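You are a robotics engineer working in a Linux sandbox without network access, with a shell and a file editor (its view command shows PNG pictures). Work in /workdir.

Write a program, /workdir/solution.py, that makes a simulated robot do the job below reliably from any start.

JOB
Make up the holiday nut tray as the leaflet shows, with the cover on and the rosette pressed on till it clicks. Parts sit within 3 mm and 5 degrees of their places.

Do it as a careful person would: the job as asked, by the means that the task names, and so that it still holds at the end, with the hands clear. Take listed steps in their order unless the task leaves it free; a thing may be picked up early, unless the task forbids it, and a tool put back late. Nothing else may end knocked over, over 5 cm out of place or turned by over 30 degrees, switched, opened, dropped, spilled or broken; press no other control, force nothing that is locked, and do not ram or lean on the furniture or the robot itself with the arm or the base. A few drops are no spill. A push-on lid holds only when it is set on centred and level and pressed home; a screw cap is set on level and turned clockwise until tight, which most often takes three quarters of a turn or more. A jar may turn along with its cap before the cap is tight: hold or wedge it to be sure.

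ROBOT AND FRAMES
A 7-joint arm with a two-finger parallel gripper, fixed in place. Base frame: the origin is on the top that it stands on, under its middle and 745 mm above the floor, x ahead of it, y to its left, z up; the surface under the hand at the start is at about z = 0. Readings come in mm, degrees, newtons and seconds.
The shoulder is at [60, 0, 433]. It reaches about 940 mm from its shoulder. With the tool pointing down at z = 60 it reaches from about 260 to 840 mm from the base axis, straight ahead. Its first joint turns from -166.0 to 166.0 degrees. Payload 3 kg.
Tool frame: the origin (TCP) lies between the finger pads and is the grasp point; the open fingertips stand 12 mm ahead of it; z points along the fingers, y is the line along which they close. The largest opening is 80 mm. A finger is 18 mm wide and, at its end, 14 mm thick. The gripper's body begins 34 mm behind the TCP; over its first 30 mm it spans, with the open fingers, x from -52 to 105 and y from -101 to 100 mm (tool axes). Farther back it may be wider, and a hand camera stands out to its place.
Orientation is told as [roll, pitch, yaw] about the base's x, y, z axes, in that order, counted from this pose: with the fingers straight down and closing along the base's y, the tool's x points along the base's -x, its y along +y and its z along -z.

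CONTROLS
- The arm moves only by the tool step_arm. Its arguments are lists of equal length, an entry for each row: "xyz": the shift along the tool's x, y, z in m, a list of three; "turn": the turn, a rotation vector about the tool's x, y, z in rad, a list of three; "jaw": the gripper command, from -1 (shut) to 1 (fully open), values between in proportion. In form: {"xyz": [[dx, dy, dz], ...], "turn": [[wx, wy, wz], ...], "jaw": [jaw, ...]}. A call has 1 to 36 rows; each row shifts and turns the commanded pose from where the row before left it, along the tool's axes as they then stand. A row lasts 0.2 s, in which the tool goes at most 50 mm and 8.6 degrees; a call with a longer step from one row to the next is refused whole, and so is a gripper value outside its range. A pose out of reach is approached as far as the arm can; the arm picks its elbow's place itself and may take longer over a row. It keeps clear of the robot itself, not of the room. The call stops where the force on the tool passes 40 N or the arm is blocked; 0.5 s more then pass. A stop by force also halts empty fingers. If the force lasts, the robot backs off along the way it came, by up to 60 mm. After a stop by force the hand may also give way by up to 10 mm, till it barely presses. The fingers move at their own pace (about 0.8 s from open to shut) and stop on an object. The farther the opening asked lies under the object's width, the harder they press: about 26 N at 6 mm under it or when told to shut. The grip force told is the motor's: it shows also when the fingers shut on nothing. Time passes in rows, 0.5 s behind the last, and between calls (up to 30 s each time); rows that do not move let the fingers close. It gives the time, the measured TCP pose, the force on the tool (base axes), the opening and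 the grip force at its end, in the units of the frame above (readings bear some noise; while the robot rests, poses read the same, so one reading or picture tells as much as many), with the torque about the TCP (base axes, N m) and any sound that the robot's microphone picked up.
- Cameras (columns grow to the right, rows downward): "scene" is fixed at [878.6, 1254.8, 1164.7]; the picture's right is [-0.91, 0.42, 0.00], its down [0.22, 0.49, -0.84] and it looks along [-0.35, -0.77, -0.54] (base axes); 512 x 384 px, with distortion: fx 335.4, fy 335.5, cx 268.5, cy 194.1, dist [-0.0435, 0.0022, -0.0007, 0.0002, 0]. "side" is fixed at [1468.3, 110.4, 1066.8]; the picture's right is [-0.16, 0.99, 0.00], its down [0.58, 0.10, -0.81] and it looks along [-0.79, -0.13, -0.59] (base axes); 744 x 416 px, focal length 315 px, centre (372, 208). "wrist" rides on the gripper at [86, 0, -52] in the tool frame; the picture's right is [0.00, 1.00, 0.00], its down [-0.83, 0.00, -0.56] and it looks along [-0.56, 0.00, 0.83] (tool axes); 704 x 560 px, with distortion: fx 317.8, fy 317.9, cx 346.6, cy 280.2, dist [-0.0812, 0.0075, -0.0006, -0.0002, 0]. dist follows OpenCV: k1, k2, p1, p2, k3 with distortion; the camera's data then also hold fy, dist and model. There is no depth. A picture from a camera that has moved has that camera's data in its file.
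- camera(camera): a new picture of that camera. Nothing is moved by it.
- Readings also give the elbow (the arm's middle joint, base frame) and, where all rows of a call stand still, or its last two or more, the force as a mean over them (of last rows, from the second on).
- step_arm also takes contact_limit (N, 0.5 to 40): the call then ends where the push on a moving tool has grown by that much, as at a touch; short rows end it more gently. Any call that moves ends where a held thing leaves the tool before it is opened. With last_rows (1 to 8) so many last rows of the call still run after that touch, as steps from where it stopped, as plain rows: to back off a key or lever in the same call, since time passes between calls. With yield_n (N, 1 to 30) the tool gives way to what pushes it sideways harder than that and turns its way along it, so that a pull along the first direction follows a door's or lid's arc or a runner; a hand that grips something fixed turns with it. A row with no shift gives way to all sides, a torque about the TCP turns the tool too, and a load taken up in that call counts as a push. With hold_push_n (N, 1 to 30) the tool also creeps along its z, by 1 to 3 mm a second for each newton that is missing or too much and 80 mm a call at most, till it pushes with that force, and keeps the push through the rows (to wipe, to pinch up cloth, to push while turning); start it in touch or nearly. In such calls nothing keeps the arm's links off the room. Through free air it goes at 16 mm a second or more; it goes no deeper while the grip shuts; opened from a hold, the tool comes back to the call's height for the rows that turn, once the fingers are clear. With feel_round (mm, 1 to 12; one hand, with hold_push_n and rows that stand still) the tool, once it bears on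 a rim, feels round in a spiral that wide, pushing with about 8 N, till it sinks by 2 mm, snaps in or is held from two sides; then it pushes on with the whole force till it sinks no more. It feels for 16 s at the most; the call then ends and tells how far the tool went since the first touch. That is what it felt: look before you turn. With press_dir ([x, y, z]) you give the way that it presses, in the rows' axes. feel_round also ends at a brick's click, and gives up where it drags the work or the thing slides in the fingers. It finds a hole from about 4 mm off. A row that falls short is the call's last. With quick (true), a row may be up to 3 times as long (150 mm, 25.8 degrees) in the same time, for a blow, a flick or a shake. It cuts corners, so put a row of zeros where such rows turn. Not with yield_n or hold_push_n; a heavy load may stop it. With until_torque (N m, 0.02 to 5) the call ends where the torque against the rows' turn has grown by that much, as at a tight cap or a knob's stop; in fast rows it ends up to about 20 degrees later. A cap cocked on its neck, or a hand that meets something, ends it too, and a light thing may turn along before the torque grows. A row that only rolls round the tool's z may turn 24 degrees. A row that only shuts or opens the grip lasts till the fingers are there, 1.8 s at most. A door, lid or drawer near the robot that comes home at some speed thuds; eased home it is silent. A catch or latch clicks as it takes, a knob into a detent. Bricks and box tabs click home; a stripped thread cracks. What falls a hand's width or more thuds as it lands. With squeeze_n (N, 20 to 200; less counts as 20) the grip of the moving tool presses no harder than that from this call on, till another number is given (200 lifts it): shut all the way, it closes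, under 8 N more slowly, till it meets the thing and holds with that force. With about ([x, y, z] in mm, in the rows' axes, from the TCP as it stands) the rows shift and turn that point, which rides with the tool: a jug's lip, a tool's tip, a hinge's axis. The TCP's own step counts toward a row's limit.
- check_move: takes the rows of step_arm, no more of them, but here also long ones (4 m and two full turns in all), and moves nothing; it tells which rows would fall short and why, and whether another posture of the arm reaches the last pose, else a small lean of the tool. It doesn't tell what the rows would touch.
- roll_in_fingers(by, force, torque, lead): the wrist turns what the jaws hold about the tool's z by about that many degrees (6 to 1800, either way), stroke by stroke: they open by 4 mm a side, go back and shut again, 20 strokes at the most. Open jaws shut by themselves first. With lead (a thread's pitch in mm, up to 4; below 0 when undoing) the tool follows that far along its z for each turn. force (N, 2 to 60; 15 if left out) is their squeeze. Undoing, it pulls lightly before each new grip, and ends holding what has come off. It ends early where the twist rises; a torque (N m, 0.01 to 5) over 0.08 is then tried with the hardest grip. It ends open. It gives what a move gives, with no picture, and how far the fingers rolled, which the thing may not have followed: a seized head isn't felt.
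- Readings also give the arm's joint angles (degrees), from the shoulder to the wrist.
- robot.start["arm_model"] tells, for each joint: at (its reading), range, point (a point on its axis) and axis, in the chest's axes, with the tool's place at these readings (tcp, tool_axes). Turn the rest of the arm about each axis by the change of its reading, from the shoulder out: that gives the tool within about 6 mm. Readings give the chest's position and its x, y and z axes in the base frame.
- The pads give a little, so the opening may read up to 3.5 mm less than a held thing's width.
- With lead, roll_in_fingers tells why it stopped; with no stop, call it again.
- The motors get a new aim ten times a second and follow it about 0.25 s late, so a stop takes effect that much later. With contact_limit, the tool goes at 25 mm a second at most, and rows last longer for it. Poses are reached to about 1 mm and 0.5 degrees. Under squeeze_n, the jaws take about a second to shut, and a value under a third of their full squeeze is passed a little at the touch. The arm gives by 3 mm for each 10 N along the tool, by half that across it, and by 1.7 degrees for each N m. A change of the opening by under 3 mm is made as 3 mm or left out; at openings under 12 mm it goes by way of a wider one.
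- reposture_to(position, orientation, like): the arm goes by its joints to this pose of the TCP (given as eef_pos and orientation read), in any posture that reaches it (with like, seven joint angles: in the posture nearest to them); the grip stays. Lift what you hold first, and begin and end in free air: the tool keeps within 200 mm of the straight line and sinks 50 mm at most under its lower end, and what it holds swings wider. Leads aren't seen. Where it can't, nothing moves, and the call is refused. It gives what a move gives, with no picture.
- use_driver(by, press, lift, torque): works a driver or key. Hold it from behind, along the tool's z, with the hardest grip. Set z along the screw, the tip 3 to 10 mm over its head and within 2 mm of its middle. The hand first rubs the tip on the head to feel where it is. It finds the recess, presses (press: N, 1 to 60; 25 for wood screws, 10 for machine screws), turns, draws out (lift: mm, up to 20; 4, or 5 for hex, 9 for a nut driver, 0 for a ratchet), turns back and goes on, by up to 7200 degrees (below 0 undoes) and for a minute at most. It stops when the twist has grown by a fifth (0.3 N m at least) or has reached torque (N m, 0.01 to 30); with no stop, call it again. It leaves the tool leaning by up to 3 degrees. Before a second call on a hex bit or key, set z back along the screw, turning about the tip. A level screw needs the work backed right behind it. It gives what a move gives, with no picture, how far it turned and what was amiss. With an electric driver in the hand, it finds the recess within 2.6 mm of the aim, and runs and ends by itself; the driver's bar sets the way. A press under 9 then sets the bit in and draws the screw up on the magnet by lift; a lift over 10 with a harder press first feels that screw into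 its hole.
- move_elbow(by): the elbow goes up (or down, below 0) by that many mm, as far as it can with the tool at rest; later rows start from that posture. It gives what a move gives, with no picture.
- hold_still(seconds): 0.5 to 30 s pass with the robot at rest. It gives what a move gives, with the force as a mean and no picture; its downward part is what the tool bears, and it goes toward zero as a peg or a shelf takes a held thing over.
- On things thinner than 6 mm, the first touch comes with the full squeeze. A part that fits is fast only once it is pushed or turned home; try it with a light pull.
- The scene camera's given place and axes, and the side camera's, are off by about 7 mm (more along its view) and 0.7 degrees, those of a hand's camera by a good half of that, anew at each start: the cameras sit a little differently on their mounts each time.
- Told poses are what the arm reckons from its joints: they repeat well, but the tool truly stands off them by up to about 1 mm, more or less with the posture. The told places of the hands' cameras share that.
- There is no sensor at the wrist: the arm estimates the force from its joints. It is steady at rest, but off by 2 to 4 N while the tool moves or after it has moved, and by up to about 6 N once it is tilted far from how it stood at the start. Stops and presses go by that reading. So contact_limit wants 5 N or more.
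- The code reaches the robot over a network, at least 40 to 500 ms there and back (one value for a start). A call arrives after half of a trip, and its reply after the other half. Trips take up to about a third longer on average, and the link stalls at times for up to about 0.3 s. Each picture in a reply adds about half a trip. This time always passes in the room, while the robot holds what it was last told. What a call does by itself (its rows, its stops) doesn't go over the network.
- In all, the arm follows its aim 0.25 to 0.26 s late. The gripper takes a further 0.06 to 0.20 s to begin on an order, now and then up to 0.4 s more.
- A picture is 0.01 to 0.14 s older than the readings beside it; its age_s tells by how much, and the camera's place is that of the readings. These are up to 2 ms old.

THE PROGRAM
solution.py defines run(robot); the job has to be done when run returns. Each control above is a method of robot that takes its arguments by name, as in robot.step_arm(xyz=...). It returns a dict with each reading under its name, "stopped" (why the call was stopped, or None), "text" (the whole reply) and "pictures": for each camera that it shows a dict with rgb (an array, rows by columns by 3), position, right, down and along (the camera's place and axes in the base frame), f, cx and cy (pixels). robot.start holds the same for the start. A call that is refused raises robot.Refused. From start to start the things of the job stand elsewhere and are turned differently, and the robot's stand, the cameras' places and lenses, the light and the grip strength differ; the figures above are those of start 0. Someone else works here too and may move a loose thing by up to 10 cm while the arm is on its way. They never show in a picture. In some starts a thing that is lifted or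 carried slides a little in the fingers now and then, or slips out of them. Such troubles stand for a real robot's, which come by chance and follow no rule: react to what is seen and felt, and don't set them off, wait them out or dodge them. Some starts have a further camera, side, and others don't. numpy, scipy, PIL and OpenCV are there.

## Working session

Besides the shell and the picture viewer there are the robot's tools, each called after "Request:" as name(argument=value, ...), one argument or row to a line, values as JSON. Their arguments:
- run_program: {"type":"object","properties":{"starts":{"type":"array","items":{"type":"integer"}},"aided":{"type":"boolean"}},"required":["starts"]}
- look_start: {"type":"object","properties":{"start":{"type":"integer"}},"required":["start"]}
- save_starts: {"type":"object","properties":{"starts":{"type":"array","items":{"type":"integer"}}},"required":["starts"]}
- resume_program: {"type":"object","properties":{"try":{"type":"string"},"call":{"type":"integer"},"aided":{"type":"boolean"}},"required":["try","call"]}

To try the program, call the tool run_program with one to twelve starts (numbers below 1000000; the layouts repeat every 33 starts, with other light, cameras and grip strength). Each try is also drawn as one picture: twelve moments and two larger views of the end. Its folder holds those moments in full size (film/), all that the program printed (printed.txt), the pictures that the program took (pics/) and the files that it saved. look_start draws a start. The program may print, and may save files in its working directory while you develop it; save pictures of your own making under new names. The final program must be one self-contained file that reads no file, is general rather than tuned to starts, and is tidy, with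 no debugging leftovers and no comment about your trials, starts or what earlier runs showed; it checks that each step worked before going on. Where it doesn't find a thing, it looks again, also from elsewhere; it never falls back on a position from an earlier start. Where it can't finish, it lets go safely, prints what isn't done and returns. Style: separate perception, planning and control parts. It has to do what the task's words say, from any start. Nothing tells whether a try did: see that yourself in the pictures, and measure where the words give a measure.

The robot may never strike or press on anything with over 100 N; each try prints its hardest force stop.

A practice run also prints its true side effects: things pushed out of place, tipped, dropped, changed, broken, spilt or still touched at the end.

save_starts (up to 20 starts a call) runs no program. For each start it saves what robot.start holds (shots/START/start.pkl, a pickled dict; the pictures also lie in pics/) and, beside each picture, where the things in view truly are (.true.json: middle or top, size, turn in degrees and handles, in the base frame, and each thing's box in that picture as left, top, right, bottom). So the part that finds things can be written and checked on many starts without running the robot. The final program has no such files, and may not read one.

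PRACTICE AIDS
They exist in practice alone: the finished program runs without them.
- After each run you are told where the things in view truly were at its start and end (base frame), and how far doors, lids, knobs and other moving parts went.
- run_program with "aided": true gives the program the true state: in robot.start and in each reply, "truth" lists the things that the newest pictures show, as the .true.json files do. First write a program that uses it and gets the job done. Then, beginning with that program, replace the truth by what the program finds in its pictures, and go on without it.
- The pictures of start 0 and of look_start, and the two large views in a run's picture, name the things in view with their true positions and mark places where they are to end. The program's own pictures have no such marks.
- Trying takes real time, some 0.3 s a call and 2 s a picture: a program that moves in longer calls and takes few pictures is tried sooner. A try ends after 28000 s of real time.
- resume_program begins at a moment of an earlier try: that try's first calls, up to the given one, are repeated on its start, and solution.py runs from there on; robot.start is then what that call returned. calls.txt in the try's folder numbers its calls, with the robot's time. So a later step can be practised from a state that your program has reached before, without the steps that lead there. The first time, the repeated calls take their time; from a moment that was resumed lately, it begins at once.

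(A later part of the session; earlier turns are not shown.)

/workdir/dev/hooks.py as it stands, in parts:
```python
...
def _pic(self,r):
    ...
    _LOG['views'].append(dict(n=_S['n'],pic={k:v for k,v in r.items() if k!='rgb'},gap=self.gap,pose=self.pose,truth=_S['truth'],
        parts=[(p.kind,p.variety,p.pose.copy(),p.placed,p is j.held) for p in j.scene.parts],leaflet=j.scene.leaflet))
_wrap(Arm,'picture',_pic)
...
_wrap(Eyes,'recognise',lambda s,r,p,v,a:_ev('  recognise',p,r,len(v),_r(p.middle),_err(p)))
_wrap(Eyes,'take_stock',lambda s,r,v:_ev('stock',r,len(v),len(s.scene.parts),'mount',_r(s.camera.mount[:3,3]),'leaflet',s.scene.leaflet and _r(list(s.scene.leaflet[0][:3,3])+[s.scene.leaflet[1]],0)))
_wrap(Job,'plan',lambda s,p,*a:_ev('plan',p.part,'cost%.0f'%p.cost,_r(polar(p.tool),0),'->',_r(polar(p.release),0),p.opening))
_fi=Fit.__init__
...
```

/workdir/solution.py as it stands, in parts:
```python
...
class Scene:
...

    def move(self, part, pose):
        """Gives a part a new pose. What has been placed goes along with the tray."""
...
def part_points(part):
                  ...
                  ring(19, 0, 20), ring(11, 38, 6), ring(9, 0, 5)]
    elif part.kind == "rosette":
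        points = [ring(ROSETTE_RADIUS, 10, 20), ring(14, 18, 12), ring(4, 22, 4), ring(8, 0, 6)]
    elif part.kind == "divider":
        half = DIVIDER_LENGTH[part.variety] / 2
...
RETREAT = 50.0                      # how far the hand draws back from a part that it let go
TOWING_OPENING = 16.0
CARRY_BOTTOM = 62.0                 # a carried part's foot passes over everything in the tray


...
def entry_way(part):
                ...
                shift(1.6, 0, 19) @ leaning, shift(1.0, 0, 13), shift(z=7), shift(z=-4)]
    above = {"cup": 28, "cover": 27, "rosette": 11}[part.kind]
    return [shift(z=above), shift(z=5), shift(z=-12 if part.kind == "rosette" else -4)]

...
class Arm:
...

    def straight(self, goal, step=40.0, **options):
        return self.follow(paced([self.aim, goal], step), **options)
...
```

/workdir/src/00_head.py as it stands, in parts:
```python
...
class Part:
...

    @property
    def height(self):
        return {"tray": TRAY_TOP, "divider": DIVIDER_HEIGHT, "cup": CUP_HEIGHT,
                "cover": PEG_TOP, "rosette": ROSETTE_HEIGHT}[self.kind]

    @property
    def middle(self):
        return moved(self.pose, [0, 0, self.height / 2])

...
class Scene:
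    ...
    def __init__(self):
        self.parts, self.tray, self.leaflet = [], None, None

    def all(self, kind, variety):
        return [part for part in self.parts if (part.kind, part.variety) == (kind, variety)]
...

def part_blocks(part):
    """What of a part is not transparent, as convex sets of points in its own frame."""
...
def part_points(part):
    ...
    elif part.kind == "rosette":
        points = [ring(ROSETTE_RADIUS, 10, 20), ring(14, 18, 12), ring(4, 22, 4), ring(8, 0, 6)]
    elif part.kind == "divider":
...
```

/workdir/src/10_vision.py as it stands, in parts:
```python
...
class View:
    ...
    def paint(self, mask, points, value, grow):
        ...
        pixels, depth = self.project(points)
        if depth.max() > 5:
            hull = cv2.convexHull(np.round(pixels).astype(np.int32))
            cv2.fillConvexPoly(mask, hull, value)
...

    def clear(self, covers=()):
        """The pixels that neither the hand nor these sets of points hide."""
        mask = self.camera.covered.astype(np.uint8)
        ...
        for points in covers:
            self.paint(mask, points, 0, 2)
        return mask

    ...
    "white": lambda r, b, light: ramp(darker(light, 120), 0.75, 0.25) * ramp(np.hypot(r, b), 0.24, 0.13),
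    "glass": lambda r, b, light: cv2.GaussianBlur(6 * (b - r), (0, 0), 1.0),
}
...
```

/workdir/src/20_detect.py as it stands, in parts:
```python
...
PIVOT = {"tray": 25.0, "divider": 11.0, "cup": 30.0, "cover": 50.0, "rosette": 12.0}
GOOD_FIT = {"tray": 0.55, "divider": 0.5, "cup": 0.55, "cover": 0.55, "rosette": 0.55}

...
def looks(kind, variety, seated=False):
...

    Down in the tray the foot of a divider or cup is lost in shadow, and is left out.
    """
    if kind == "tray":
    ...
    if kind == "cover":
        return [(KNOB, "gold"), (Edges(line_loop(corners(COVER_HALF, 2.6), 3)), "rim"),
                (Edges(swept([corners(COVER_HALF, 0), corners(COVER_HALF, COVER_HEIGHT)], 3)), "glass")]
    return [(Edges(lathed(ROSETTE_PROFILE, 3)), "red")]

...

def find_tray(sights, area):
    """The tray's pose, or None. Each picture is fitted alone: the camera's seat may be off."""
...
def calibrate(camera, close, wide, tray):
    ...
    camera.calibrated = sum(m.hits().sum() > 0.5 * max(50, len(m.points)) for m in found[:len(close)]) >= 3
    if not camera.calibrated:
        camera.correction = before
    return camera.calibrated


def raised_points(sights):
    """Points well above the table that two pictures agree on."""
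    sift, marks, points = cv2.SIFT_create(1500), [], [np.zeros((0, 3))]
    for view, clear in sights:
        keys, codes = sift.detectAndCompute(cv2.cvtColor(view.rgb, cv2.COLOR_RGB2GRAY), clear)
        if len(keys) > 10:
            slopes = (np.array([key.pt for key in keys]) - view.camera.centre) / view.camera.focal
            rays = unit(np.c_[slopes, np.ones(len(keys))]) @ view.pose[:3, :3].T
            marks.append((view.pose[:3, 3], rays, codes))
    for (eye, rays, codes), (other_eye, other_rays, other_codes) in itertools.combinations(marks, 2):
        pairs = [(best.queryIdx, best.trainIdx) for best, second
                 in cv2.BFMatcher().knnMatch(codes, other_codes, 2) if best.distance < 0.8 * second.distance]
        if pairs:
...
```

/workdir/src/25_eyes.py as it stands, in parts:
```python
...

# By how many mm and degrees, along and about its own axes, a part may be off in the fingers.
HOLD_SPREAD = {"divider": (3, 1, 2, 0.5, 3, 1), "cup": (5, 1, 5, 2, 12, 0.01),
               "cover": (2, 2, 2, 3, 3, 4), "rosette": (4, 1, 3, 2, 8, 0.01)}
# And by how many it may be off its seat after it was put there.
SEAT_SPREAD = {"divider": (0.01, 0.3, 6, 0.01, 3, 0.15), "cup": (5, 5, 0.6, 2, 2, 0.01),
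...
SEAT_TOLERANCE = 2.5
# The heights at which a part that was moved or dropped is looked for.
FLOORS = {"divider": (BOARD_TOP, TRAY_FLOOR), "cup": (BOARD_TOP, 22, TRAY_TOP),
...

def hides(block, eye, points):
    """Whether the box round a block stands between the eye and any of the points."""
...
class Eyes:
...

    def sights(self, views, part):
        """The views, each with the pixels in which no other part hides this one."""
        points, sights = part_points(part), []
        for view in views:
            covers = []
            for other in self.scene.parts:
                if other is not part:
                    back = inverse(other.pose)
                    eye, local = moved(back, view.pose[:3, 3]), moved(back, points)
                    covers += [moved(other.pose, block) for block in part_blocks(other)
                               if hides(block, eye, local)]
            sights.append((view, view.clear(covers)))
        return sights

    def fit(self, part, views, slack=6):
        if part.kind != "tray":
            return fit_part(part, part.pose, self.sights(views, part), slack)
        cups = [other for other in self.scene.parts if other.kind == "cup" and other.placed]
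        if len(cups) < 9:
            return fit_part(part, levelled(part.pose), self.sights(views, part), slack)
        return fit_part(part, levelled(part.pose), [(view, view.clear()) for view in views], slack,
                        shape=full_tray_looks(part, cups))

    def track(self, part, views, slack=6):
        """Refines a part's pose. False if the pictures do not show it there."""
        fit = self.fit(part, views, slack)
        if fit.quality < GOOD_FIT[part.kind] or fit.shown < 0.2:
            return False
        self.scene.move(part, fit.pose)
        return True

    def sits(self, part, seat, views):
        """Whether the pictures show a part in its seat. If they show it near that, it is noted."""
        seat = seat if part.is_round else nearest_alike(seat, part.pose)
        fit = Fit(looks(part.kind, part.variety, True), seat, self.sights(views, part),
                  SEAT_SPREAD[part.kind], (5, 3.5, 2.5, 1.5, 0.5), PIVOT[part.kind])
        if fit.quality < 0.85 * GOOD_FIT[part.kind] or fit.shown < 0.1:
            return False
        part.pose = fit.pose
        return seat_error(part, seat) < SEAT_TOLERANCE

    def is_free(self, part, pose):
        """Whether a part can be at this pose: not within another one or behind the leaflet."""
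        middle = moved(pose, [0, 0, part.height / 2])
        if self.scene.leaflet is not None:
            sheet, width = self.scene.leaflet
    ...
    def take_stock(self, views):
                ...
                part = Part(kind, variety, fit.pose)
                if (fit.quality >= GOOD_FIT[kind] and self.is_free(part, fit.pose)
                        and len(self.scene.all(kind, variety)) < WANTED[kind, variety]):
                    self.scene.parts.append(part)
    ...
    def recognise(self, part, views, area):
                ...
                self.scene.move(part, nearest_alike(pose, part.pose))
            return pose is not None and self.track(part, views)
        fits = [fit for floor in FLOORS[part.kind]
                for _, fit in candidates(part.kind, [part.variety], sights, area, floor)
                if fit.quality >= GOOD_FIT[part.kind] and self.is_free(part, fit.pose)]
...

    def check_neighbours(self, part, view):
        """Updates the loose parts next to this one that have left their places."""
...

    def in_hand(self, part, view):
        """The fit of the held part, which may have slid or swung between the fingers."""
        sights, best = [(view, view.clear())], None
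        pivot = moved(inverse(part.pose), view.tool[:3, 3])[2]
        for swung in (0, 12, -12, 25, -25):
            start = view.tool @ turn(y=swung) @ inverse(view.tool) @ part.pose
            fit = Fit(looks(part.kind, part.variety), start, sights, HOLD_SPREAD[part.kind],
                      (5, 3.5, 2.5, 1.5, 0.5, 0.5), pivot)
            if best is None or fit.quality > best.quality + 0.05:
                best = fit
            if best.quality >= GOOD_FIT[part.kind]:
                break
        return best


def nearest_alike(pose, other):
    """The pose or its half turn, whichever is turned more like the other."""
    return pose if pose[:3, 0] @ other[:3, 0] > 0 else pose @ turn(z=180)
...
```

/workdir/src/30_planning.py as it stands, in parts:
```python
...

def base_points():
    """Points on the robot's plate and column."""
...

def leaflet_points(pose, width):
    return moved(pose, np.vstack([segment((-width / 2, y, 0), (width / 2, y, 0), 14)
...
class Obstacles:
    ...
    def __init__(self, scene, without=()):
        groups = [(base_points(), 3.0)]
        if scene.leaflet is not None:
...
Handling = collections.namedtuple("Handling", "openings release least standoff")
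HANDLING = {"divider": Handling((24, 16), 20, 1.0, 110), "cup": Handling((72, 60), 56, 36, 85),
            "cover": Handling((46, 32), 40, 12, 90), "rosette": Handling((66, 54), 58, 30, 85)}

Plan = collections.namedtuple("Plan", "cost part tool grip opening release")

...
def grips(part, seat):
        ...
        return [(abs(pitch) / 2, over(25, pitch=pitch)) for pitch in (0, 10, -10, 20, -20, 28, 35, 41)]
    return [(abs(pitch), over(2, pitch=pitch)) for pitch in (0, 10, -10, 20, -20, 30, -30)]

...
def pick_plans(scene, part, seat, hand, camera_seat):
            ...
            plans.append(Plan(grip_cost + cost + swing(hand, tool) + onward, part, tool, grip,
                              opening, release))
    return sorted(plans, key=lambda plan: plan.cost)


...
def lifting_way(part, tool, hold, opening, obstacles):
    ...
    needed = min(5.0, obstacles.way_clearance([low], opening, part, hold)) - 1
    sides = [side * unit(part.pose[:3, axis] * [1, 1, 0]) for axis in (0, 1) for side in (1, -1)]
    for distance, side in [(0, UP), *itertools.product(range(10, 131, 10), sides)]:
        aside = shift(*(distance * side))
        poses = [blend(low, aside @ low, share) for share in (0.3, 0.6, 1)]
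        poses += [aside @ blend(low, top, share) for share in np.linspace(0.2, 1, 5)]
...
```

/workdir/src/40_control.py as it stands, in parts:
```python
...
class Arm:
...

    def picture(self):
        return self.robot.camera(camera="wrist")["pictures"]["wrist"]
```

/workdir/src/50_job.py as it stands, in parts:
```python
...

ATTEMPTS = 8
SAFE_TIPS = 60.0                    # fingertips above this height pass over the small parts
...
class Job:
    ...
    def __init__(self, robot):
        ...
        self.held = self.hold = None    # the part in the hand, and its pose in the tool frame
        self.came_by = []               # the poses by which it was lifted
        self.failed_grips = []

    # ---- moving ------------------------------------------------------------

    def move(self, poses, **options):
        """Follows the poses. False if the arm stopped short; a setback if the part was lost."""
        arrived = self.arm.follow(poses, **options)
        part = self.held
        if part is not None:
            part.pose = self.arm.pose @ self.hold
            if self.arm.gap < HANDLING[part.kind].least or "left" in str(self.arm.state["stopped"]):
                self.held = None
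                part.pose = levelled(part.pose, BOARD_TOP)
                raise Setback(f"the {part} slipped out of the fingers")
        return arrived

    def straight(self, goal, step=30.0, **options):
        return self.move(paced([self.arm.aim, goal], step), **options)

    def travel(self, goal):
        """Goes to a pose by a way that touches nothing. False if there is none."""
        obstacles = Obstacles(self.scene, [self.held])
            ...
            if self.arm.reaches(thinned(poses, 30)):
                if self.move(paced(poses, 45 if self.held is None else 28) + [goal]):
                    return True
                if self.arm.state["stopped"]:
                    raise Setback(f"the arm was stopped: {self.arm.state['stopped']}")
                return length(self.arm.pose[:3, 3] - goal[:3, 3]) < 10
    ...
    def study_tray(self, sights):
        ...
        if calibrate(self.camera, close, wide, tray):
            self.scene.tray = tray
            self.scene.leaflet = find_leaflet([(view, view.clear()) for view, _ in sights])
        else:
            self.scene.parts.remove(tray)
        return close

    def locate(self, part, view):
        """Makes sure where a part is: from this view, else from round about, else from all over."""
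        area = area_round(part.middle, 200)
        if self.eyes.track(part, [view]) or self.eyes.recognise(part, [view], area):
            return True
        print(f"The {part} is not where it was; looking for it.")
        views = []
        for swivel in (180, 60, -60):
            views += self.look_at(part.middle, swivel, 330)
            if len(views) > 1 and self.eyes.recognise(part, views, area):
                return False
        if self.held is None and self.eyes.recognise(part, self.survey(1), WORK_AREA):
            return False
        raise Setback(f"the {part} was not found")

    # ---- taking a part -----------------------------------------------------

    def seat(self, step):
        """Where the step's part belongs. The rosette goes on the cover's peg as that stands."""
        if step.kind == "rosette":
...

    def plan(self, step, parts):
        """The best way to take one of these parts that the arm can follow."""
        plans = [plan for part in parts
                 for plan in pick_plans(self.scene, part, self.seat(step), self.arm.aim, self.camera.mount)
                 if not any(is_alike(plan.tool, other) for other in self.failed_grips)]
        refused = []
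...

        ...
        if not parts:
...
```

```bash
cd /workdir/dev; python3 - <<'E'
from ed import *
# ---- head
sub(H,'''    @property
    def is_round(self):
        return self.kind in ("cup", "rosette")
''','''    @property
    def is_round(self):
        return self.kind in ("cup", "rosette")

    @property
    def has_fallen(self):
        return self.is_round and tilt(self.pose) > (25 if self.kind == "cup" else 10)
''')
sub(H,'''        self.parts, self.tray, self.leaflet = [], None, None
''','''        self.parts, self.tray, self.leaflet = [], None, None
        self.free_spots = []            # level places from which a cup has been taken
''')
sub(H,'''def part_blocks(part):''','''def base_blocks():
    """The robot's plate and its column, each as points on its surface."""
    (x0, x1), (y0, y1), (z0, z1) = BASE_PLATE
    half, middle = np.array([x1 - x0, y1 - y0]) / 2, [(x0 + x1) / 2, 0, 0]
    plate = [rectangle(half, z, 8) + middle for z in (z0, (z0 + z1) / 2, z1)]
    plate += [rectangle(half - inset, z1, 12) + middle for inset in (15, 30, 45)]
    column = [ring(75, z, 36) + [SHOULDER[0], 0, 0] for z in np.arange(z1, SHOULDER[2], 25)]
    return np.vstack(plate), np.vstack(column)


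BASE_BLOCKS = base_blocks()


def part_blocks(part):''')
sub(H,"points = [ring(ROSETTE_RADIUS, 10, 20), ring(14, 18, 12), ring(4, 22, 4), ring(8, 0, 6)]","points = [ring(radius, z, 16) for radius, z in ((8, 0), *ROSETTE_PROFILE)]")
cut(P,"def base_points():","def leaflet_points","")
sub(P,"groups = [(base_points(), 3.0)]","groups = [(points, 3.0) for points in BASE_BLOCKS]")
# ---- vision
sub(V,'''    def clear(self, covers=()):
        """The pixels that neither the hand nor these sets of points hide."""''','''    def clear(self, covers=BASE_BLOCKS):
        """The pixels that neither the hand nor these sets of points hide."""''')
sub(V,"            self.paint(mask, points, 0, 2)\n","            self.paint(mask, points[self.project(points)[1] > 5], 0, 2)\n")
sub(V,"        if depth.max() > 5:\n","        if np.any(depth > 5):\n")
sub(V,'''    "glass": lambda''','''    "cream": lambda r, b, light: ramp(r - b, 0.015, 0.05) * ramp(r - b, 0.22, 0.14) * ramp(light, 4, 4.4),
    "glass": lambda''')
sub(D,'''    if not camera.calibrated:
        camera.correction = before
    return camera.calibrated
''','''    if not camera.calibrated:
        camera.correction = before
    return camera.calibrated


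def balance_white(camera, views, tray):
    """Takes the camera's tint from the empty tray's marble."""
    marble = moved(tray.pose, np.vstack([rectangle((x, x), TRAY_FLOOR, 4) for x in (20, 35, 50)]))
    samples = []
    for view in views:
        pixels = view.project(marble[None])[0]
        rgb = sample(view.smooth, pixels)[sample(view.clear(), pixels) > 0]
        samples.append(rgb[rgb.max(axis=1) < 245])
    logs = np.log(np.vstack(samples) + 6)
    if len(logs) > 100:
        camera.cast = np.median(logs - logs[:, [1]], axis=0) - MARBLE_TINT
''')
sub(D,"GOOD_FIT = {","MARBLE_TINT = (-0.01, 0.0, 0.012)\nGOOD_FIT = {")
sub(D,'''    Down in the tray the foot of a divider or cup is lost in shadow, and is left out.
''','''    Down on the tray the foot of a part is hidden or lost in shadow, and is left out.
''')
sub(D,'''        return [(KNOB, "gold"), (Edges(line_loop(corners(COVER_HALF, 2.6), 3)), "rim"),
                (Edges(swept([corners(COVER_HALF, 0), corners(COVER_HALF, COVER_HEIGHT)], 3)), "glass")]
''','''        box = Edges(swept([corners(COVER_HALF, 0), corners(COVER_HALF, COVER_HEIGHT)], 3))
        rim = Edges(line_loop(corners(COVER_HALF, 2.6), 3))
        return [(KNOB, "gold"), (box, "glass")] + ([] if seated else [(rim, "rim")])
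''')
sub(D,'''def find_tray(sights, area):''','''def fallen_fits(part, sights, area, is_free):
    """Fits of a round part that may lie any way up, and on top of others."""
    colour = {"white": "cream", "": "red"}.get(part.variety, part.variety)
    heights = part.height / 2 + np.array([5, 25, 45])
    middles = [spot[:3, 3] + z * UP for z in heights
               for spot in Mosaic(sights, area, z, 3).peaks(colour, spot_pattern(22), 39, [0], 0.2, 4)]
    turns = [turn(z=yaw) @ turn(y=lean) for lean, count in ((0, 1), (38, 6), (84, 10), (140, 6), (180, 1))
             for yaw in np.arange(count) * 360 / count]
    fits = []
    for middle in filter(is_free, middles):
        near = sorted(showing(sights, middle), key=lambda sight: length(sight[0].pose[:3, 3] - middle))
        rough = [Fit(looks(part.kind, part.variety), shift(*middle) @ lie @ shift(z=-part.height / 2), near[:3],
                     [9, 9, 9, 14, 14, 0.01], (10, 6, 3.5), part.height / 2) for lie in turns]
        rough.sort(key=lambda fit: -fit.quality)
        fits += [fit_part(part, fit.pose, near[:4], 4) for fit in rough[:3]]
    return fits


def find_tray(sights, area):''')
# ---- eyes
cut(E,"# By how many mm and degrees, along","# And by how many","""# By how many mm and degrees, along and about its own axes, a part may be off in the fingers.
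HOLD_SPREAD = {"divider": (3, 1, 2, 0.5, 3, 1), "cup": (3, 1, 5, 1, 12, 0.01),
               "cover": (2, 2, 2, 3, 3, 4), "rosette": (0.8, 1, 3, 2, 8, 0.01)}
""")
cut(E,"# The heights at which","def hides",'''# The heights at which a part that was moved or dropped is looked for standing.
FLOORS = {"divider": (BOARD_TOP, TRAY_FLOOR), "cup": (BOARD_TOP,), "rosette": (BOARD_TOP,),
          "cover": (5, 20, TRAY_TOP, 50)}


''')
cut(E,"    def sights(self","    def sits(self",'''    def sights(self, views, part):
        """The views, each with the pixels in which nothing hides this part, or the cover's knob."""
        points = moved(part.pose, part_blocks(part)[0]) if part.kind == "cover" else part_points(part)
        sights = []
        for view in views:
            covers = list(BASE_BLOCKS)
            for other in self.scene.parts:
                if other is not part:
                    back = inverse(other.pose)
                    eye, local = moved(back, view.pose[:3, 3]), moved(back, points)
                    covers += [moved(other.pose, block) for block in part_blocks(other)
                               if hides(block, eye, local)]
            sights.append((view, view.clear(covers)))
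        return sights

    def fit(self, part, views, slack=6):
        sights = self.sights(views, part)
        if part.kind == "tray":
            cups = [other for other in self.scene.parts if other.kind == "cup" and other.placed]
            if len(cups) < 9:
                return fit_part(part, levelled(part.pose), sights, slack)
            return fit_part(part, levelled(part.pose), [(view, view.clear()) for view in views], slack,
                            shape=full_tray_looks(part, cups))
        if part.placed and part.kind == "cover":
            return fit_part(part, levelled(part.pose, TRAY_FLOOR), sights, slack, 0.1, 0.2,
                            looks(part.kind, part.variety, True))
        fit = fit_part(part, part.pose, sights, slack)
        floor = min((0, BOARD_TOP, TRAY_FLOOR), key=lambda z: abs(z - fit.pose[2, 3]))
        if part.is_round and tilt(fit.pose) < 10 and abs(floor - fit.pose[2, 3]) < 4:
            standing = fit_part(part, levelled(fit.pose, floor), sights, 4, 0.1, 0.3)
            if standing.quality > fit.quality - 0.08:
                return standing
        return fit

    def track(self, part, views, slack=6):
        """Refines a part's pose. False if the pictures do not show it there."""
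        fit = self.fit(part, views, slack)
        in_sight = fit.shown > 0.2 or (fit.shown > 0.08 and fit.quality > 0.75 and max(fit.doubt[:2]) < 0.6)
        if fit.quality < GOOD_FIT[part.kind] or not in_sight:
            return False
        self.scene.move(part, fit.pose)
        return True

''')
sub(E,'''    def is_free(self, part, pose):
        """Whether a part can be at this pose: not within another one or behind the leaflet."""
        middle = moved(pose, [0, 0, part.height / 2])
''','''    def is_free(self, part, middle):
        """Whether a part can be at this point: not within another one or behind the leaflet."""
''')
sub(E,"self.is_free(part, fit.pose)\n                        and len","self.is_free(part, part.middle)\n                        and len")
cut(E,"        fits = [fit for floor in FLOORS","    def check_neighbours",'''        def credible(fit):
            return (fit.quality >= GOOD_FIT[part.kind] and fit.shown > 0.3
                    and self.is_free(part, moved(fit.pose, [0, 0, part.height / 2])))

        fits = [fit for floor in FLOORS[part.kind]
                for _, fit in candidates(part.kind, [part.variety], sights, area, floor) if credible(fit)]
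        if part.is_round and len(views) > 1 and all(fit.quality < 0.75 for fit in fits):
            fits += filter(credible, fallen_fits(part, sights, area, functools.partial(self.is_free, part)))
        if fits:
            pose = max(fits, key=lambda fit: fit.quality).pose
            part.pose = pose if part.is_round else nearest_alike(pose, part.pose)
        return bool(fits)

''')
sub(E,"            return pose is not None and self.track(part, views)\n","            return pose is not None and self.track(part, views)\n\n")
cut(E,"    def in_hand(self","def nearest_alike",'''    def in_hand(self, part, view):
        """The fit of the held part. It may have slid; that it has swung too takes clear evidence."""
        sights, spread = [(view, view.clear(()))], np.array(HOLD_SPREAD[part.kind])
        pivot = moved(inverse(part.pose), view.tool[:3, 3])[2]

        def fitted(swung, spread):
            start = view.tool @ turn(y=swung) @ inverse(view.tool) @ part.pose
            return Fit(looks(part.kind, part.variety), start, sights, spread, (7, 5, 3.5, 2.5, 1.5, 0.5), pivot)

        slid = fitted(0, spread * [1, 1, 1, 1, 1 if part.kind == "cover" else 0.02, 1])
        if slid.quality > 0.8:
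            return slid
        swung = max((fitted(angle, spread) for angle in (0, 12, -12, 25, -25)), key=lambda fit: fit.quality)
        return swung if swung.quality > max(0.65, slid.quality + 0.15) else slid


''')
# ---- planning
sub(P,'''Handling((72, 60), 56, 36, 85)''','''Handling((72, 60), 56, 30, 85)''')
sub(P,'''Plan = collections.namedtuple("Plan", "cost part tool grip opening release")''','''# A plan takes a part at the tool pose and lets it go at the release pose: in its seat, or aside.
Plan = collections.namedtuple("Plan", "cost part tool grip opening release aside")''')
sub(P,"for pitch in (0, 10, -10, 20, -20, 30, -30)]","for pitch in (0, 10, -10)]")
sub(P,"                              opening, release))\n    return sorted(plans, key=lambda plan: plan.cost)\n",'''                              opening, release, False))
    return plans


def landings(scene, part, obstacles):
    """For each pitch of the tool, the best pose over a free spot to let a part go in, with its cost."""
    def room(spot):
        return length((obstacles.points - spot)[:, :2]).min()

    middle = np.mean(scene.free_spots, axis=0)
    spots = [spot for spot in scene.free_spots if room(spot) > 34]
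    spots.sort(key=lambda spot: length(spot - middle) / 3 - min(room(spot), 70))
    handling, found = HANDLING[part.kind], []
    for pitch in range(-32, 65, 8):
        poses = [tool_pose(spot + 27 * UP, yaw, pitch) for spot in spots[:3] for yaw in range(0, 360, 30)]
        costs = [approach_cost(pose, handling.openings[0], RETREAT, obstacles) for pose in poses]
        if min(costs, default=np.inf) < np.inf:
            found.append((min(costs), poses[np.argmin(costs)]))
    return found


def aside_plans(scene, part, hand):
    """Ways to take a round part however it lies, and stand it on a free spot.

    Let go nearly upright, it falls on its foot. One that lies on its head, or can be
    taken only by its ends, gets as far as its side and is taken again.
    """
    if not part.is_round or not scene.free_spots:
        return []
    obstacles, handling = Obstacles(scene, [part]), HANDLING[part.kind]
    releases, surface, plans = landings(scene, part, obstacles), part_points(part), []
    for yaw, pitch, opening, higher in itertools.product(range(0, 360, 8), range(-24, 57, 8),
                                                         handling.openings, (0, 10)[:1 + (part.kind == "cup")]):
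        tool = tool_pose(part.middle + higher * UP, yaw, pitch)
        slant = abs(tool[:3, 1] @ part.pose[:3, 2])
        by_ends = slant > 0.985 and part.kind == "cup"
        if not releases or not (by_ends or slant < (0.15 if part.kind == "cup" else 0.3)):
            continue
        tips = moved(tool, box_corners(hand_boxes(opening)[:2]))[:, 2].min()
        tool = shift(z=max(0, surface[:, 2].min() + 2 - tips)) @ tool
        cost = approach_cost(tool, opening, handling.standoff, obstacles) + 0.2 * abs(pitch)
        cost += handling.openings[0] - opening + 2 * higher + (0 if by_ends else 100 * slant)
        if cost < np.inf:
            hold = inverse(tool) @ part.pose
            onward, release = min(((c + 1.5 * max(8, tilt(pose @ hold)) + swing(tool, pose), pose)
                                   for c, pose in releases), key=lambda pair: pair[0])
            lowest = moved(release @ inverse(tool), surface)[:, 2].min()
            release = shift(z=release[2, 3] - 27 - lowest) @ release
            plans.append(Plan(cost + onward + swing(hand, tool), part, tool, inverse(hold), opening,
                              release, True))
    return plans
''')
sub(P,'''    sides = [side * unit(part.pose[:3, axis] * [1, 1, 0]) for axis in (0, 1) for side in (1, -1)]
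    for distance, side in [(0, UP), *itertools.product(range(10, 131, 10), sides)]:
        aside = shift(*(distance * side))
''','''    outward = unit((part.middle - SHOULDER) * [1, 1, 0])
    if not part.is_round:
        outward = max((levelled(part.pose) @ turn(z=yaw) for yaw in range(0, 360, 90)),
                      key=lambda pose: pose[:3, 0] @ outward)[:3, 0]
    for distance in range(0, 131, 10):
        aside = shift(*(distance * outward))
''')
# ---- control
sub(C,'''    def picture(self):''','''    def press(self, force, feel_round):
        """Presses down, feeling round for the hole where the part bears on its rim."""
        self.follow([self.aim] * 6, hold_push_n=force, feel_round=feel_round,
                    press_dir=(-UP @ self.aim[:3, :3]).tolist())
        self.aim = self.pose

    def raise_elbow(self):
        """Brings the elbow back up where it has swung far out to the side."""
        side = unit(np.cross(UP, moved(self.pose, [0, 0, -FLANGE_TO_TCP]) - SHOULDER))
        if abs((self.state["elbow"] - SHOULDER) @ side) > 220:
            self.state = self.robot.move_elbow(by=200)
            self.aim = self.pose

    def picture(self):''')
E
grep -n "def sub" -A12 ed.py | head -30
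```

```text
1:def sub(f,a,b):
2-    f='/workdir/src/'+f; s=open(f).read(); assert s.count(a)==1,(f,s.count(a),a[:60]); open(f,'w').write(s.replace(a,b,1))
3-def cut(f,start,end,new):
4-    f='/workdir/src/'+f; s=open(f).read(); i=s.index(start); j=s.index(end,i) if end else len(s); open(f,'w').write(s[:i]+new+s[j:])
5-H,V,D,E,P,C,J='00_head.py 10_vision.py 20_detect.py 25_eyes.py 30_planning.py 40_control.py 50_job.py'.split()
```

```bash
cd /workdir/dev; python3 - <<'E'
from ed import *
sub(P,"poses = [tool_pose(spot + 27 * UP, yaw, pitch) for spot","poses = [tool_pose(spot + LANDING * UP, yaw, pitch) for spot")
sub(P,"release = shift(z=release[2, 3] - 27 - lowest) @ release","release = shift(z=max(0, release[2, 3] - LANDING - lowest)) @ release")
sub(P,"TOWING_OPENING = 16.0\n","TOWING_OPENING = 16.0\nLANDING = 19.0                      # the least height of the TCP when it stands a part aside\n")
sub(J,"ATTEMPTS = 8","ATTEMPTS = 10")
sub(J,'''        self.came_by = []               # the poses by which it was lifted
''','''        self.came_by = []               # the poses by which it was lifted
        self.taken = None               # the part that was taken for the present step
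        self.dropped = False            # whether that one has yet to be looked for
''')
sub(J,'''                self.held = None
                part.pose = levelled(part.pose, BOARD_TOP)
''','''                self.held, self.dropped = None, True
                part.pose = levelled(part.pose, BOARD_TOP)
''')
sub(J,'''                if self.move(paced(poses, 45 if self.held is None else 28) + [goal]):
                    return True
''','''                if self.move(paced(poses, 45 if self.held is None else 28) + [goal]):
                    self.arm.raise_elbow()
                    return True
''')
sub(J,'''            self.scene.tray = tray
''','''            self.scene.tray = tray
            balance_white(self.camera, close, tray)
            for view in close + [view for view, _ in sights]:
                view.maps.clear()
''')
cut(J,"    def locate(self","    # ---- taking a part",'''    def locate(self, part, view):
        """Makes sure where a part is. True if this view told that, False if it took a search."""
        if self.eyes.track(part, [view]) or self.eyes.recognise(part, [view], area_round(part.middle, 200)):
            return True
        print(f"The {part} is not where it was; looking for it.")
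        self.search(part)
        return False

    def search(self, part):
        """Looks for a part round its last place from several sides, then all over the table."""
        spot, views = part.middle, []
        for swivels in ((180, 90, 0), (-70, 135)):
            views += [view for swivel in swivels for view in self.look_at(spot, swivel, 290)]
            if self.eyes.recognise(part, views, area_round(spot, 200)):
                return
        if self.held is not None or not self.eyes.recognise(part, self.survey(1), WORK_AREA):
            raise Setback(f"the {part} was not found")

''')
cut(J,"    def plan(self","        plan, standoff =",'''    def plan(self, step, parts):
        """The best way that the arm can follow to bring one of these parts to its seat.

        Where there is none, it is a way to stand one of them on a free spot first.
        """
        def direct(part):
            if part.has_fallen:
                return []
            return pick_plans(self.scene, part, self.seat(step), self.arm.aim, self.camera.mount)

        for planner in (direct, lambda part: aside_plans(self.scene, part, self.arm.aim)):
            refused = list(self.failed_grips)
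            for plan in sorted((plan for part in parts for plan in planner(part)), key=lambda plan: plan.cost):
                if len(refused) < 25 and not any(is_alike(plan.tool, other) for other in refused):
                    if self.arm.reaches(rehearsal(self.arm.aim, plan)):
                        return plan
                    refused.append(plan.tool)
        self.failed_grips = []
        if not self.make_room(60):
            self.search(parts[0])
        raise Setback(f"no way was found to take the {name(step)}")

    def approach(self, step):
        """Brings the hand in front of a part for this step and gives the plan to take it."""
        if self.dropped:
            self.search(self.taken)
            self.dropped = False
        parts = [part for part in self.scene.all(step.kind, step.variety)
                 if not part.placed and self.taken in (None, part)]
        if not parts:
            self.eyes.take_stock(self.survey(1))
            raise Setback(f"no {name(step)} was at hand")
''')
sub(J,'''    def pick(self, step):
''','''    def pick(self, step):
        """Takes a part for this step and lifts it. Gives the plan that it was taken by."""
''')
sub(J,'''        self.held = part
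        self.hold = inverse(plan.grip)
''','''        if part.kind == "cup" and self.taken is None and tilt(part.pose) < 1 and part.pose[2, 3] < 11:
            self.scene.free_spots.append(part.pose[:3, 3])
        self.held = self.taken = part
        self.hold = inverse(plan.grip)
''')
sub(J,'''                raise Setback(f"the {part} did not come up freely")
''','''                raise Setback(f"the {part} did not come up freely")
        return plan

    def stand_aside(self, plan):
        """Lets the held part go on a free spot, from where it is taken again."""
        part, landing = self.held, plan.release @ self.hold
        if not self.travel(shift(z=55) @ plan.release):
            self.put_back()
            raise Setback(f"the {part} could not be brought to a free spot")
        if self.straight(shift(z=12) @ plan.release, 12, contact_limit=7):
            self.straight(shift(z=-3) @ plan.release, 2.5, contact_limit=6)
        self.release(plan.opening)
        self.dropped = tilt(landing) > 30
        part.pose = landing if self.dropped else levelled(landing, part_points(part)[:, 2].min())
        self.straight(self.arm.aim @ shift(z=-RETREAT), 12)
        self.rise()
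''')
sub(J,'''            part.pose, self.hold = fit.pose, inverse(self.arm.pose) @ fit.pose
''','''            change = motion_of(inverse(part.pose) @ fit.pose)
            if part.kind == "divider":
                change *= [1, 0, 1, 0, 1, 0]    # the pads keep it in their plane
            part.pose = part.pose @ motion(change)
            self.hold = inverse(self.arm.pose) @ part.pose
''')
cut(J,"    def place(self","    def release(self",'''    def place(self, step):
        """Puts the held part into its seat and lets go. True if it clicked home."""
        part, handling = self.held, HANDLING[step.kind]
        target = self.hover(step)
        first, *middle, last = [target @ pose @ inverse(self.hold) for pose in entry_way(part)]
        self.straight(first, 12, contact_limit=8)
        self.arm.trim(first)
        if step.kind == "rosette":
            self.straight(middle[0], 1.5, contact_limit=6)
            if "snap" not in self.arm.sounds:
                self.arm.press(28, 4)
                self.check_grip()
        elif step.kind == "divider":
            if not self.straight(middle[0], 4, contact_limit=10):
                middle[1] = shift(z=(self.arm.aim - middle[0])[2, 3]) @ middle[1]
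            self.straight(middle[1], 2)
            if self.move(paced([self.arm.aim, *middle[2:]], 4), contact_limit=12):
                self.straight(last, 2.5, contact_limit=9)
        elif self.straight(middle[0], 5, contact_limit=7):
            self.straight(last, 2.5, contact_limit=7)
        clicked = "snap" in self.arm.sounds
        if (inverse(target) @ part.pose)[2, 3] > (9 if step.kind == "divider" else 4) and not clicked:
            raise Setback(f"the {part} caught on the way into its place")
        self.release(handling.release)
        part.pose = target
        self.straight(self.arm.aim @ shift(z=-RETREAT), 12)
        return clicked

''')
cut(J,"    def move(self","    def straight(self",'''    def move(self, poses, **options):
        """Follows the poses. False if the arm stopped short."""
        arrived = self.arm.follow(poses, **options)
        self.check_grip()
        return arrived

    def check_grip(self):
        """Notes where the held part is now; a setback if it is no longer in the fingers."""
        part = self.held
        if part is not None:
            part.pose = self.arm.pose @ self.hold
            if self.arm.gap < HANDLING[part.kind].least or "left" in str(self.arm.state["stopped"]):
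                self.held, self.dropped = None, True
                part.pose = levelled(part.pose, BOARD_TOP)
                raise Setback(f"the {part} slipped out of the fingers")

''')
cut(J,"    def make_room(self","    def withdraw(self",'''    def make_room(self, farthest):
        """Draws the tray away from the robot's base, if it stands too close. True if it did."""
        tray = self.scene.tray
        for touch, pull in itertools.islice(towing_plans(self.scene, farthest), 6):
            start, end = shift(*(-8 * unit(pull))) @ touch, shift(*pull) @ touch
            self.arm.opening = TOWING_OPENING
            if self.travel(start @ shift(z=-80)) and self.arm.reaches([start, end]):
                before = tray.middle
                if not self.locate(tray, self.look()) or length(tray.middle - before) > 4:
                    return self.make_room(farthest)
                if self.straight(start, 8, contact_limit=7):
                    self.straight(end, 1.5)
                    self.scene.move(tray, shift(*(self.arm.pose - touch)[:2, 3]) @ tray.pose)
                    self.straight(shift(*(-5 * unit(pull))) @ self.arm.aim, 5)
                self.rise()
                self.locate(tray, self.look())
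                return True
        return False

    def carry_out(self, number):
        step = self.steps[number]
        self.taken, self.failed_grips = None, []
        for _ in range(ATTEMPTS):
            try:
                if self.held is None:
                    plan = self.pick(step)
                    if plan.aside:
                        self.stand_aside(plan)
                        continue
                part = self.held
                clicked = self.place(step)
                if self.is_seated(part, step) and (clicked or step.kind != "rosette"):
                    part.placed, self.fitted[number] = True, part
                    return
                print(f"The {part} does not sit right.")
            except Setback as setback:
                print(f"Step {number + 1}: {setback}.")
                self.rise()
        raise Setback(f"the {name(step)} could not be put in its place")

    def review_cups(self):
        """Looks over the filled tray, and puts back into its cell any cup that has shifted."""
        tray = self.scene.tray
        for _ in range(3):
            views = self.look_at(tray.middle, 150, 220, 20) + self.look_at(tray.middle, 60, 220, 20)
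            if not views or not self.locate(tray, views[-1]):
                continue
            shifted = [number for number, part in self.fitted.items() if part.kind == "cup"
                       and not self.eyes.sits(part, self.seat(self.steps[number]), views)]
            for number in shifted:
                print(f"The {self.fitted[number]} has shifted.")
                self.fitted.pop(number).placed = False
                self.carry_out(number)
            if not shifted:
                return

    def do_all(self):
        self.get_bearings()
        self.make_room(40)
        for number, step in enumerate(self.steps):
            if step.kind == "cover":
                self.review_cups()
            self.carry_out(number)

''')
sub(P,'''    above = {"cup": 28, "cover": 27, "rosette": 11}[part.kind]
    return [shift(z=above), shift(z=5), shift(z=-12 if part.kind == "rosette" else -4)]''','''    if part.kind == "rosette":
        return [shift(z=11), shift(z=-3), np.eye(4)]
    return [shift(z=28 if part.kind == "cup" else 27), shift(z=5), shift(z=-4)]''')
E
cat >> hooks.py <<'E'
#RESUME
E
python3 - <<'E'
s=open('/workdir/dev/hooks.py').read()
s=s.replace("leaflet=j.scene.leaflet))","leaflet=j.scene.leaflet,spots=list(j.scene.free_spots),hold=j.hold,came_by=j.came_by,fitted={k:j.scene.parts.index(p) for k,p in j.fitted.items()},opening=self.opening))")
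s=s.replace("_ev('plan',p.part,","_ev('ASIDE tilt%.0f->%.0f'%(tilt(p.part.pose),tilt(p.release@inverse(p.grip))) if p.aside else 'plan',p.part,")
s=s.replace("_wrap(Eyes,'take_stock'","_wrap(Arm,'press',lambda s,r,*a:_ev('PRESS',s.state['text'][s.state['text'].find('finger_force'):].replace('\\n',' ')[-330:]))\n_wrap(Eyes,'take_stock'")
open('/workdir/dev/hooks.py','w').write(s)
E
cat > resume.py <<'E'
"""python3 dev/resume.py RUN N [dropped]: dev solution that goes on from picture #N of that run"""
import sys,pickle,base64,glob,os
d=sorted(glob.glob(f'/workdir/runs/*{sys.argv[1]}'))[-1]; n=int(sys.argv[2]); L=pickle.load(open(d+'/log.pkl','rb'))
v=[v for v in L['views'] if v['n']==n][0]; first=[w for w in L['views'] if len(w['parts'])>10][0]
S=dict(v={k:v.get(k) for k in('parts','leaflet','spots','hold','came_by','fitted','opening','gap','pose')},cam=[L[k] for k in('seat','cast','correction')],first=first['parts'],n=n,extra=' '.join(sys.argv[3:]))
code='''
import base64 as _b64
_RS=_pk.loads(_b64.b64decode(%r))
def _resume(s):
    v=_RS['v']; _S['n']=_RS['n']; s.camera.seat,s.camera.cast,s.camera.correction=_RS['cam']; s.camera.calibrated=True; sc=s.scene; sc.leaflet=v['leaflet']
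    s.arm.opening=v['opening'] if v['opening'] is not None else v['gap']
    for k,va,pose,placed,held in v['parts']:
        p=Part(k,va,pose); p.placed=placed; sc.parts.append(p)
        if k=='tray': sc.tray=p
        if held: s.held=s.taken=p; s.hold=inverse(v['pose'])@pose; s.arm.opening=0; s.came_by=v['came_by'] or [pose]
    sc.free_spots=v['spots'] if v['spots'] is not None else [f[2][:3,3] for f,p in zip(_RS['first'],sc.parts) if p.kind=='cup' and length(f[2][:3,3]-p.pose[:3,3])>50]
    for i,st in enumerate(s.steps):
        for p in sc.all(st.kind,st.variety):
            if length(p.pose[:3,3]-s.seat(st)[:3,3])<4: p.placed=True; s.fitted[i]=p
    todo=[i for i in range(15) if i not in s.fitted]; env=dict(globals(),s=s,sc=sc,todo=todo); exec(_RS['extra'],env)
    for i in env['todo']:
        if s.steps[i].kind=='cover' and s.held is None: s.review_cups()
        s.carry_out(i)
Job.do_all=_resume
'''%base64.b64encode(pickle.dumps(S))
os.system('/workdir/mk'); open('/workdir/solution.py','a').write(code); print(os.path.basename(d),n)
E
cd /workdir; python3 dev/resume.py 012_start24 372
```

```text
2061 lines
012_start24 372
```

Request:
resume_program(
  try="012_start24",
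  call=372,
  aided=true,
)

```text
start 24: the program ran to its end; ended at 700 s after 127 calls; force stops 3, the hardest at 86 N; side effects: none; picture: runs/014_start24/film.png
truly, at the start (base frame, mm): marble tray middle [468.0, 85.0, 18.0], turned -133.0 degrees; long divider middle [605.0, 229.0, 19.0], turned -45.0 degrees; short divider middle [381.0, -45.0, 19.0], turned -45.0 degrees; long divider middle [578.0, 202.0, 19.0], turned -45.0 degrees; short divider middle [354.0, -71.0, 19.0], turned -45.0 degrees; hazelnut cup middle [711.0, 335.0, 27.0], turned -135.0 degrees; chickpea cup middle [656.0, 494.0, 23.0], turned 38.0 degrees; pistachio cup middle [735.0, 184.0, 27.0], turned 132.0 degrees; raisin cup middle [729.0, 455.0, 27.0], turned -111.0 degrees; turkish delight cup middle [828.0, 332.0, 27.0], turned -135.0 degrees; raisin cup middle [771.0, 275.0, 27.0], turned -135.0 degrees; pistachio cup middle [768.0, 392.0, 27.0], turned -135.0 degrees; chickpea cup middle [676.0, 256.0, 27.0], turned 136.0 degrees; hazelnut cup middle [630.0, 426.0, 27.0], turned 133.0 degrees; tray cover middle [223.0, -153.0, 42.0], turned -135.0 degrees; rosette middle [233.0, 64.0, 14.0], turned 17.0 degrees
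truly, at the end (base frame, mm): marble tray middle [468.0, 85.0, 18.0], turned -133.0 degrees; long divider middle [489.0, 65.0, 25.0], turned 47.0 degrees; short divider middle [490.0, 108.0, 25.0], turned -43.0 degrees; long divider middle [447.0, 104.0, 25.0], turned -133.0 degrees; short divider middle [446.0, 61.0, 25.0], turned -43.0 degrees; hazelnut cup middle [382.0, 78.0, 33.0], turned 131.0 degrees; chickpea cup middle [427.0, 124.0, 33.0], turned 24.0 degrees; pistachio cup middle [465.0, 0.0, 33.0], turned 120.0 degrees; raisin cup middle [424.0, 39.0, 33.0], turned 176.0 degrees; turkish delight cup middle [468.0, 86.0, 33.0], turned 121.0 degrees; raisin cup middle [512.0, 132.0, 33.0], turned -148.0 degrees; pistachio cup middle [470.0, 171.0, 33.0], turned -168.0 degrees; chickpea cup middle [509.0, 47.0, 33.0], turned 124.0 degrees; hazelnut cup middle [553.0, 94.0, 33.0], turned 111.0 degrees; tray cover middle [467.0, 85.0, 48.0], turned -133.0 degrees; rosette middle [233.0, 66.0, 14.0], turned 18.0 degrees
567s Step 15: the fingers met something on the way to the rosette.
580s Step 15: the fingers met something on the way to the rosette.
595s Step 15: the fingers met something on the way to the rosette.
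620s Step 15: the fingers met something on the way to the rosette.
633s Step 15: the fingers met something on the way to the rosette.
648s Step 15: the fingers met something on the way to the rosette.
662s Step 15: the fingers met something on the way to the rosette.
676s Step 15: the fingers met something on the way to the rosette.
691s Step 15: the fingers met something on the way to the rosette.
~~~~~~~~~~~~~~~~~~~^^^^^^^^^^^^^^^^^^^^^^^^^^^^^^^^^^^^
  File "solution.py", line 2024, in g
    r=f(self,*a,**k); after(self,r,*a,**k); return r
  File "solution.py", line 1067, in recognise
    for _, fit in candidates(part.kind, [part.variety], sights, area, floor) if credible(fit)]
                  ~~~~~~~~~~^^^^^^^^^^^^^^^^^^^^^^^^^^^^^^^^^^^^^^^^^^^^^^^^
  File "solution.py", line 791, in candidates
    tries = [("", spot) for spot in mosaic.peaks("red", spot_pattern(ROSETTE_RADIUS), 38, [0], 0.25, 5)]
                                    ~~~~~~~~~~~~^^^^^^^^^^^^^^^^^^^^^^^^^^^^^^^^^^^^^^^^^^^^^^^^^^^^^^^
  File "solution.py", line 702, in peaks
    image = self.colour(name)
  File "solution.py", line 695, in colour
    return (total / (self.weight + 0.02)).astype(np.float32)
           ^^^^^^^^^^^^^^^^^^^^^^^^^^^^^^^^^^^^^
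AttributeError: 'float' object has no attribute 'astype'


calls 499 pics 10 cpu 36
```

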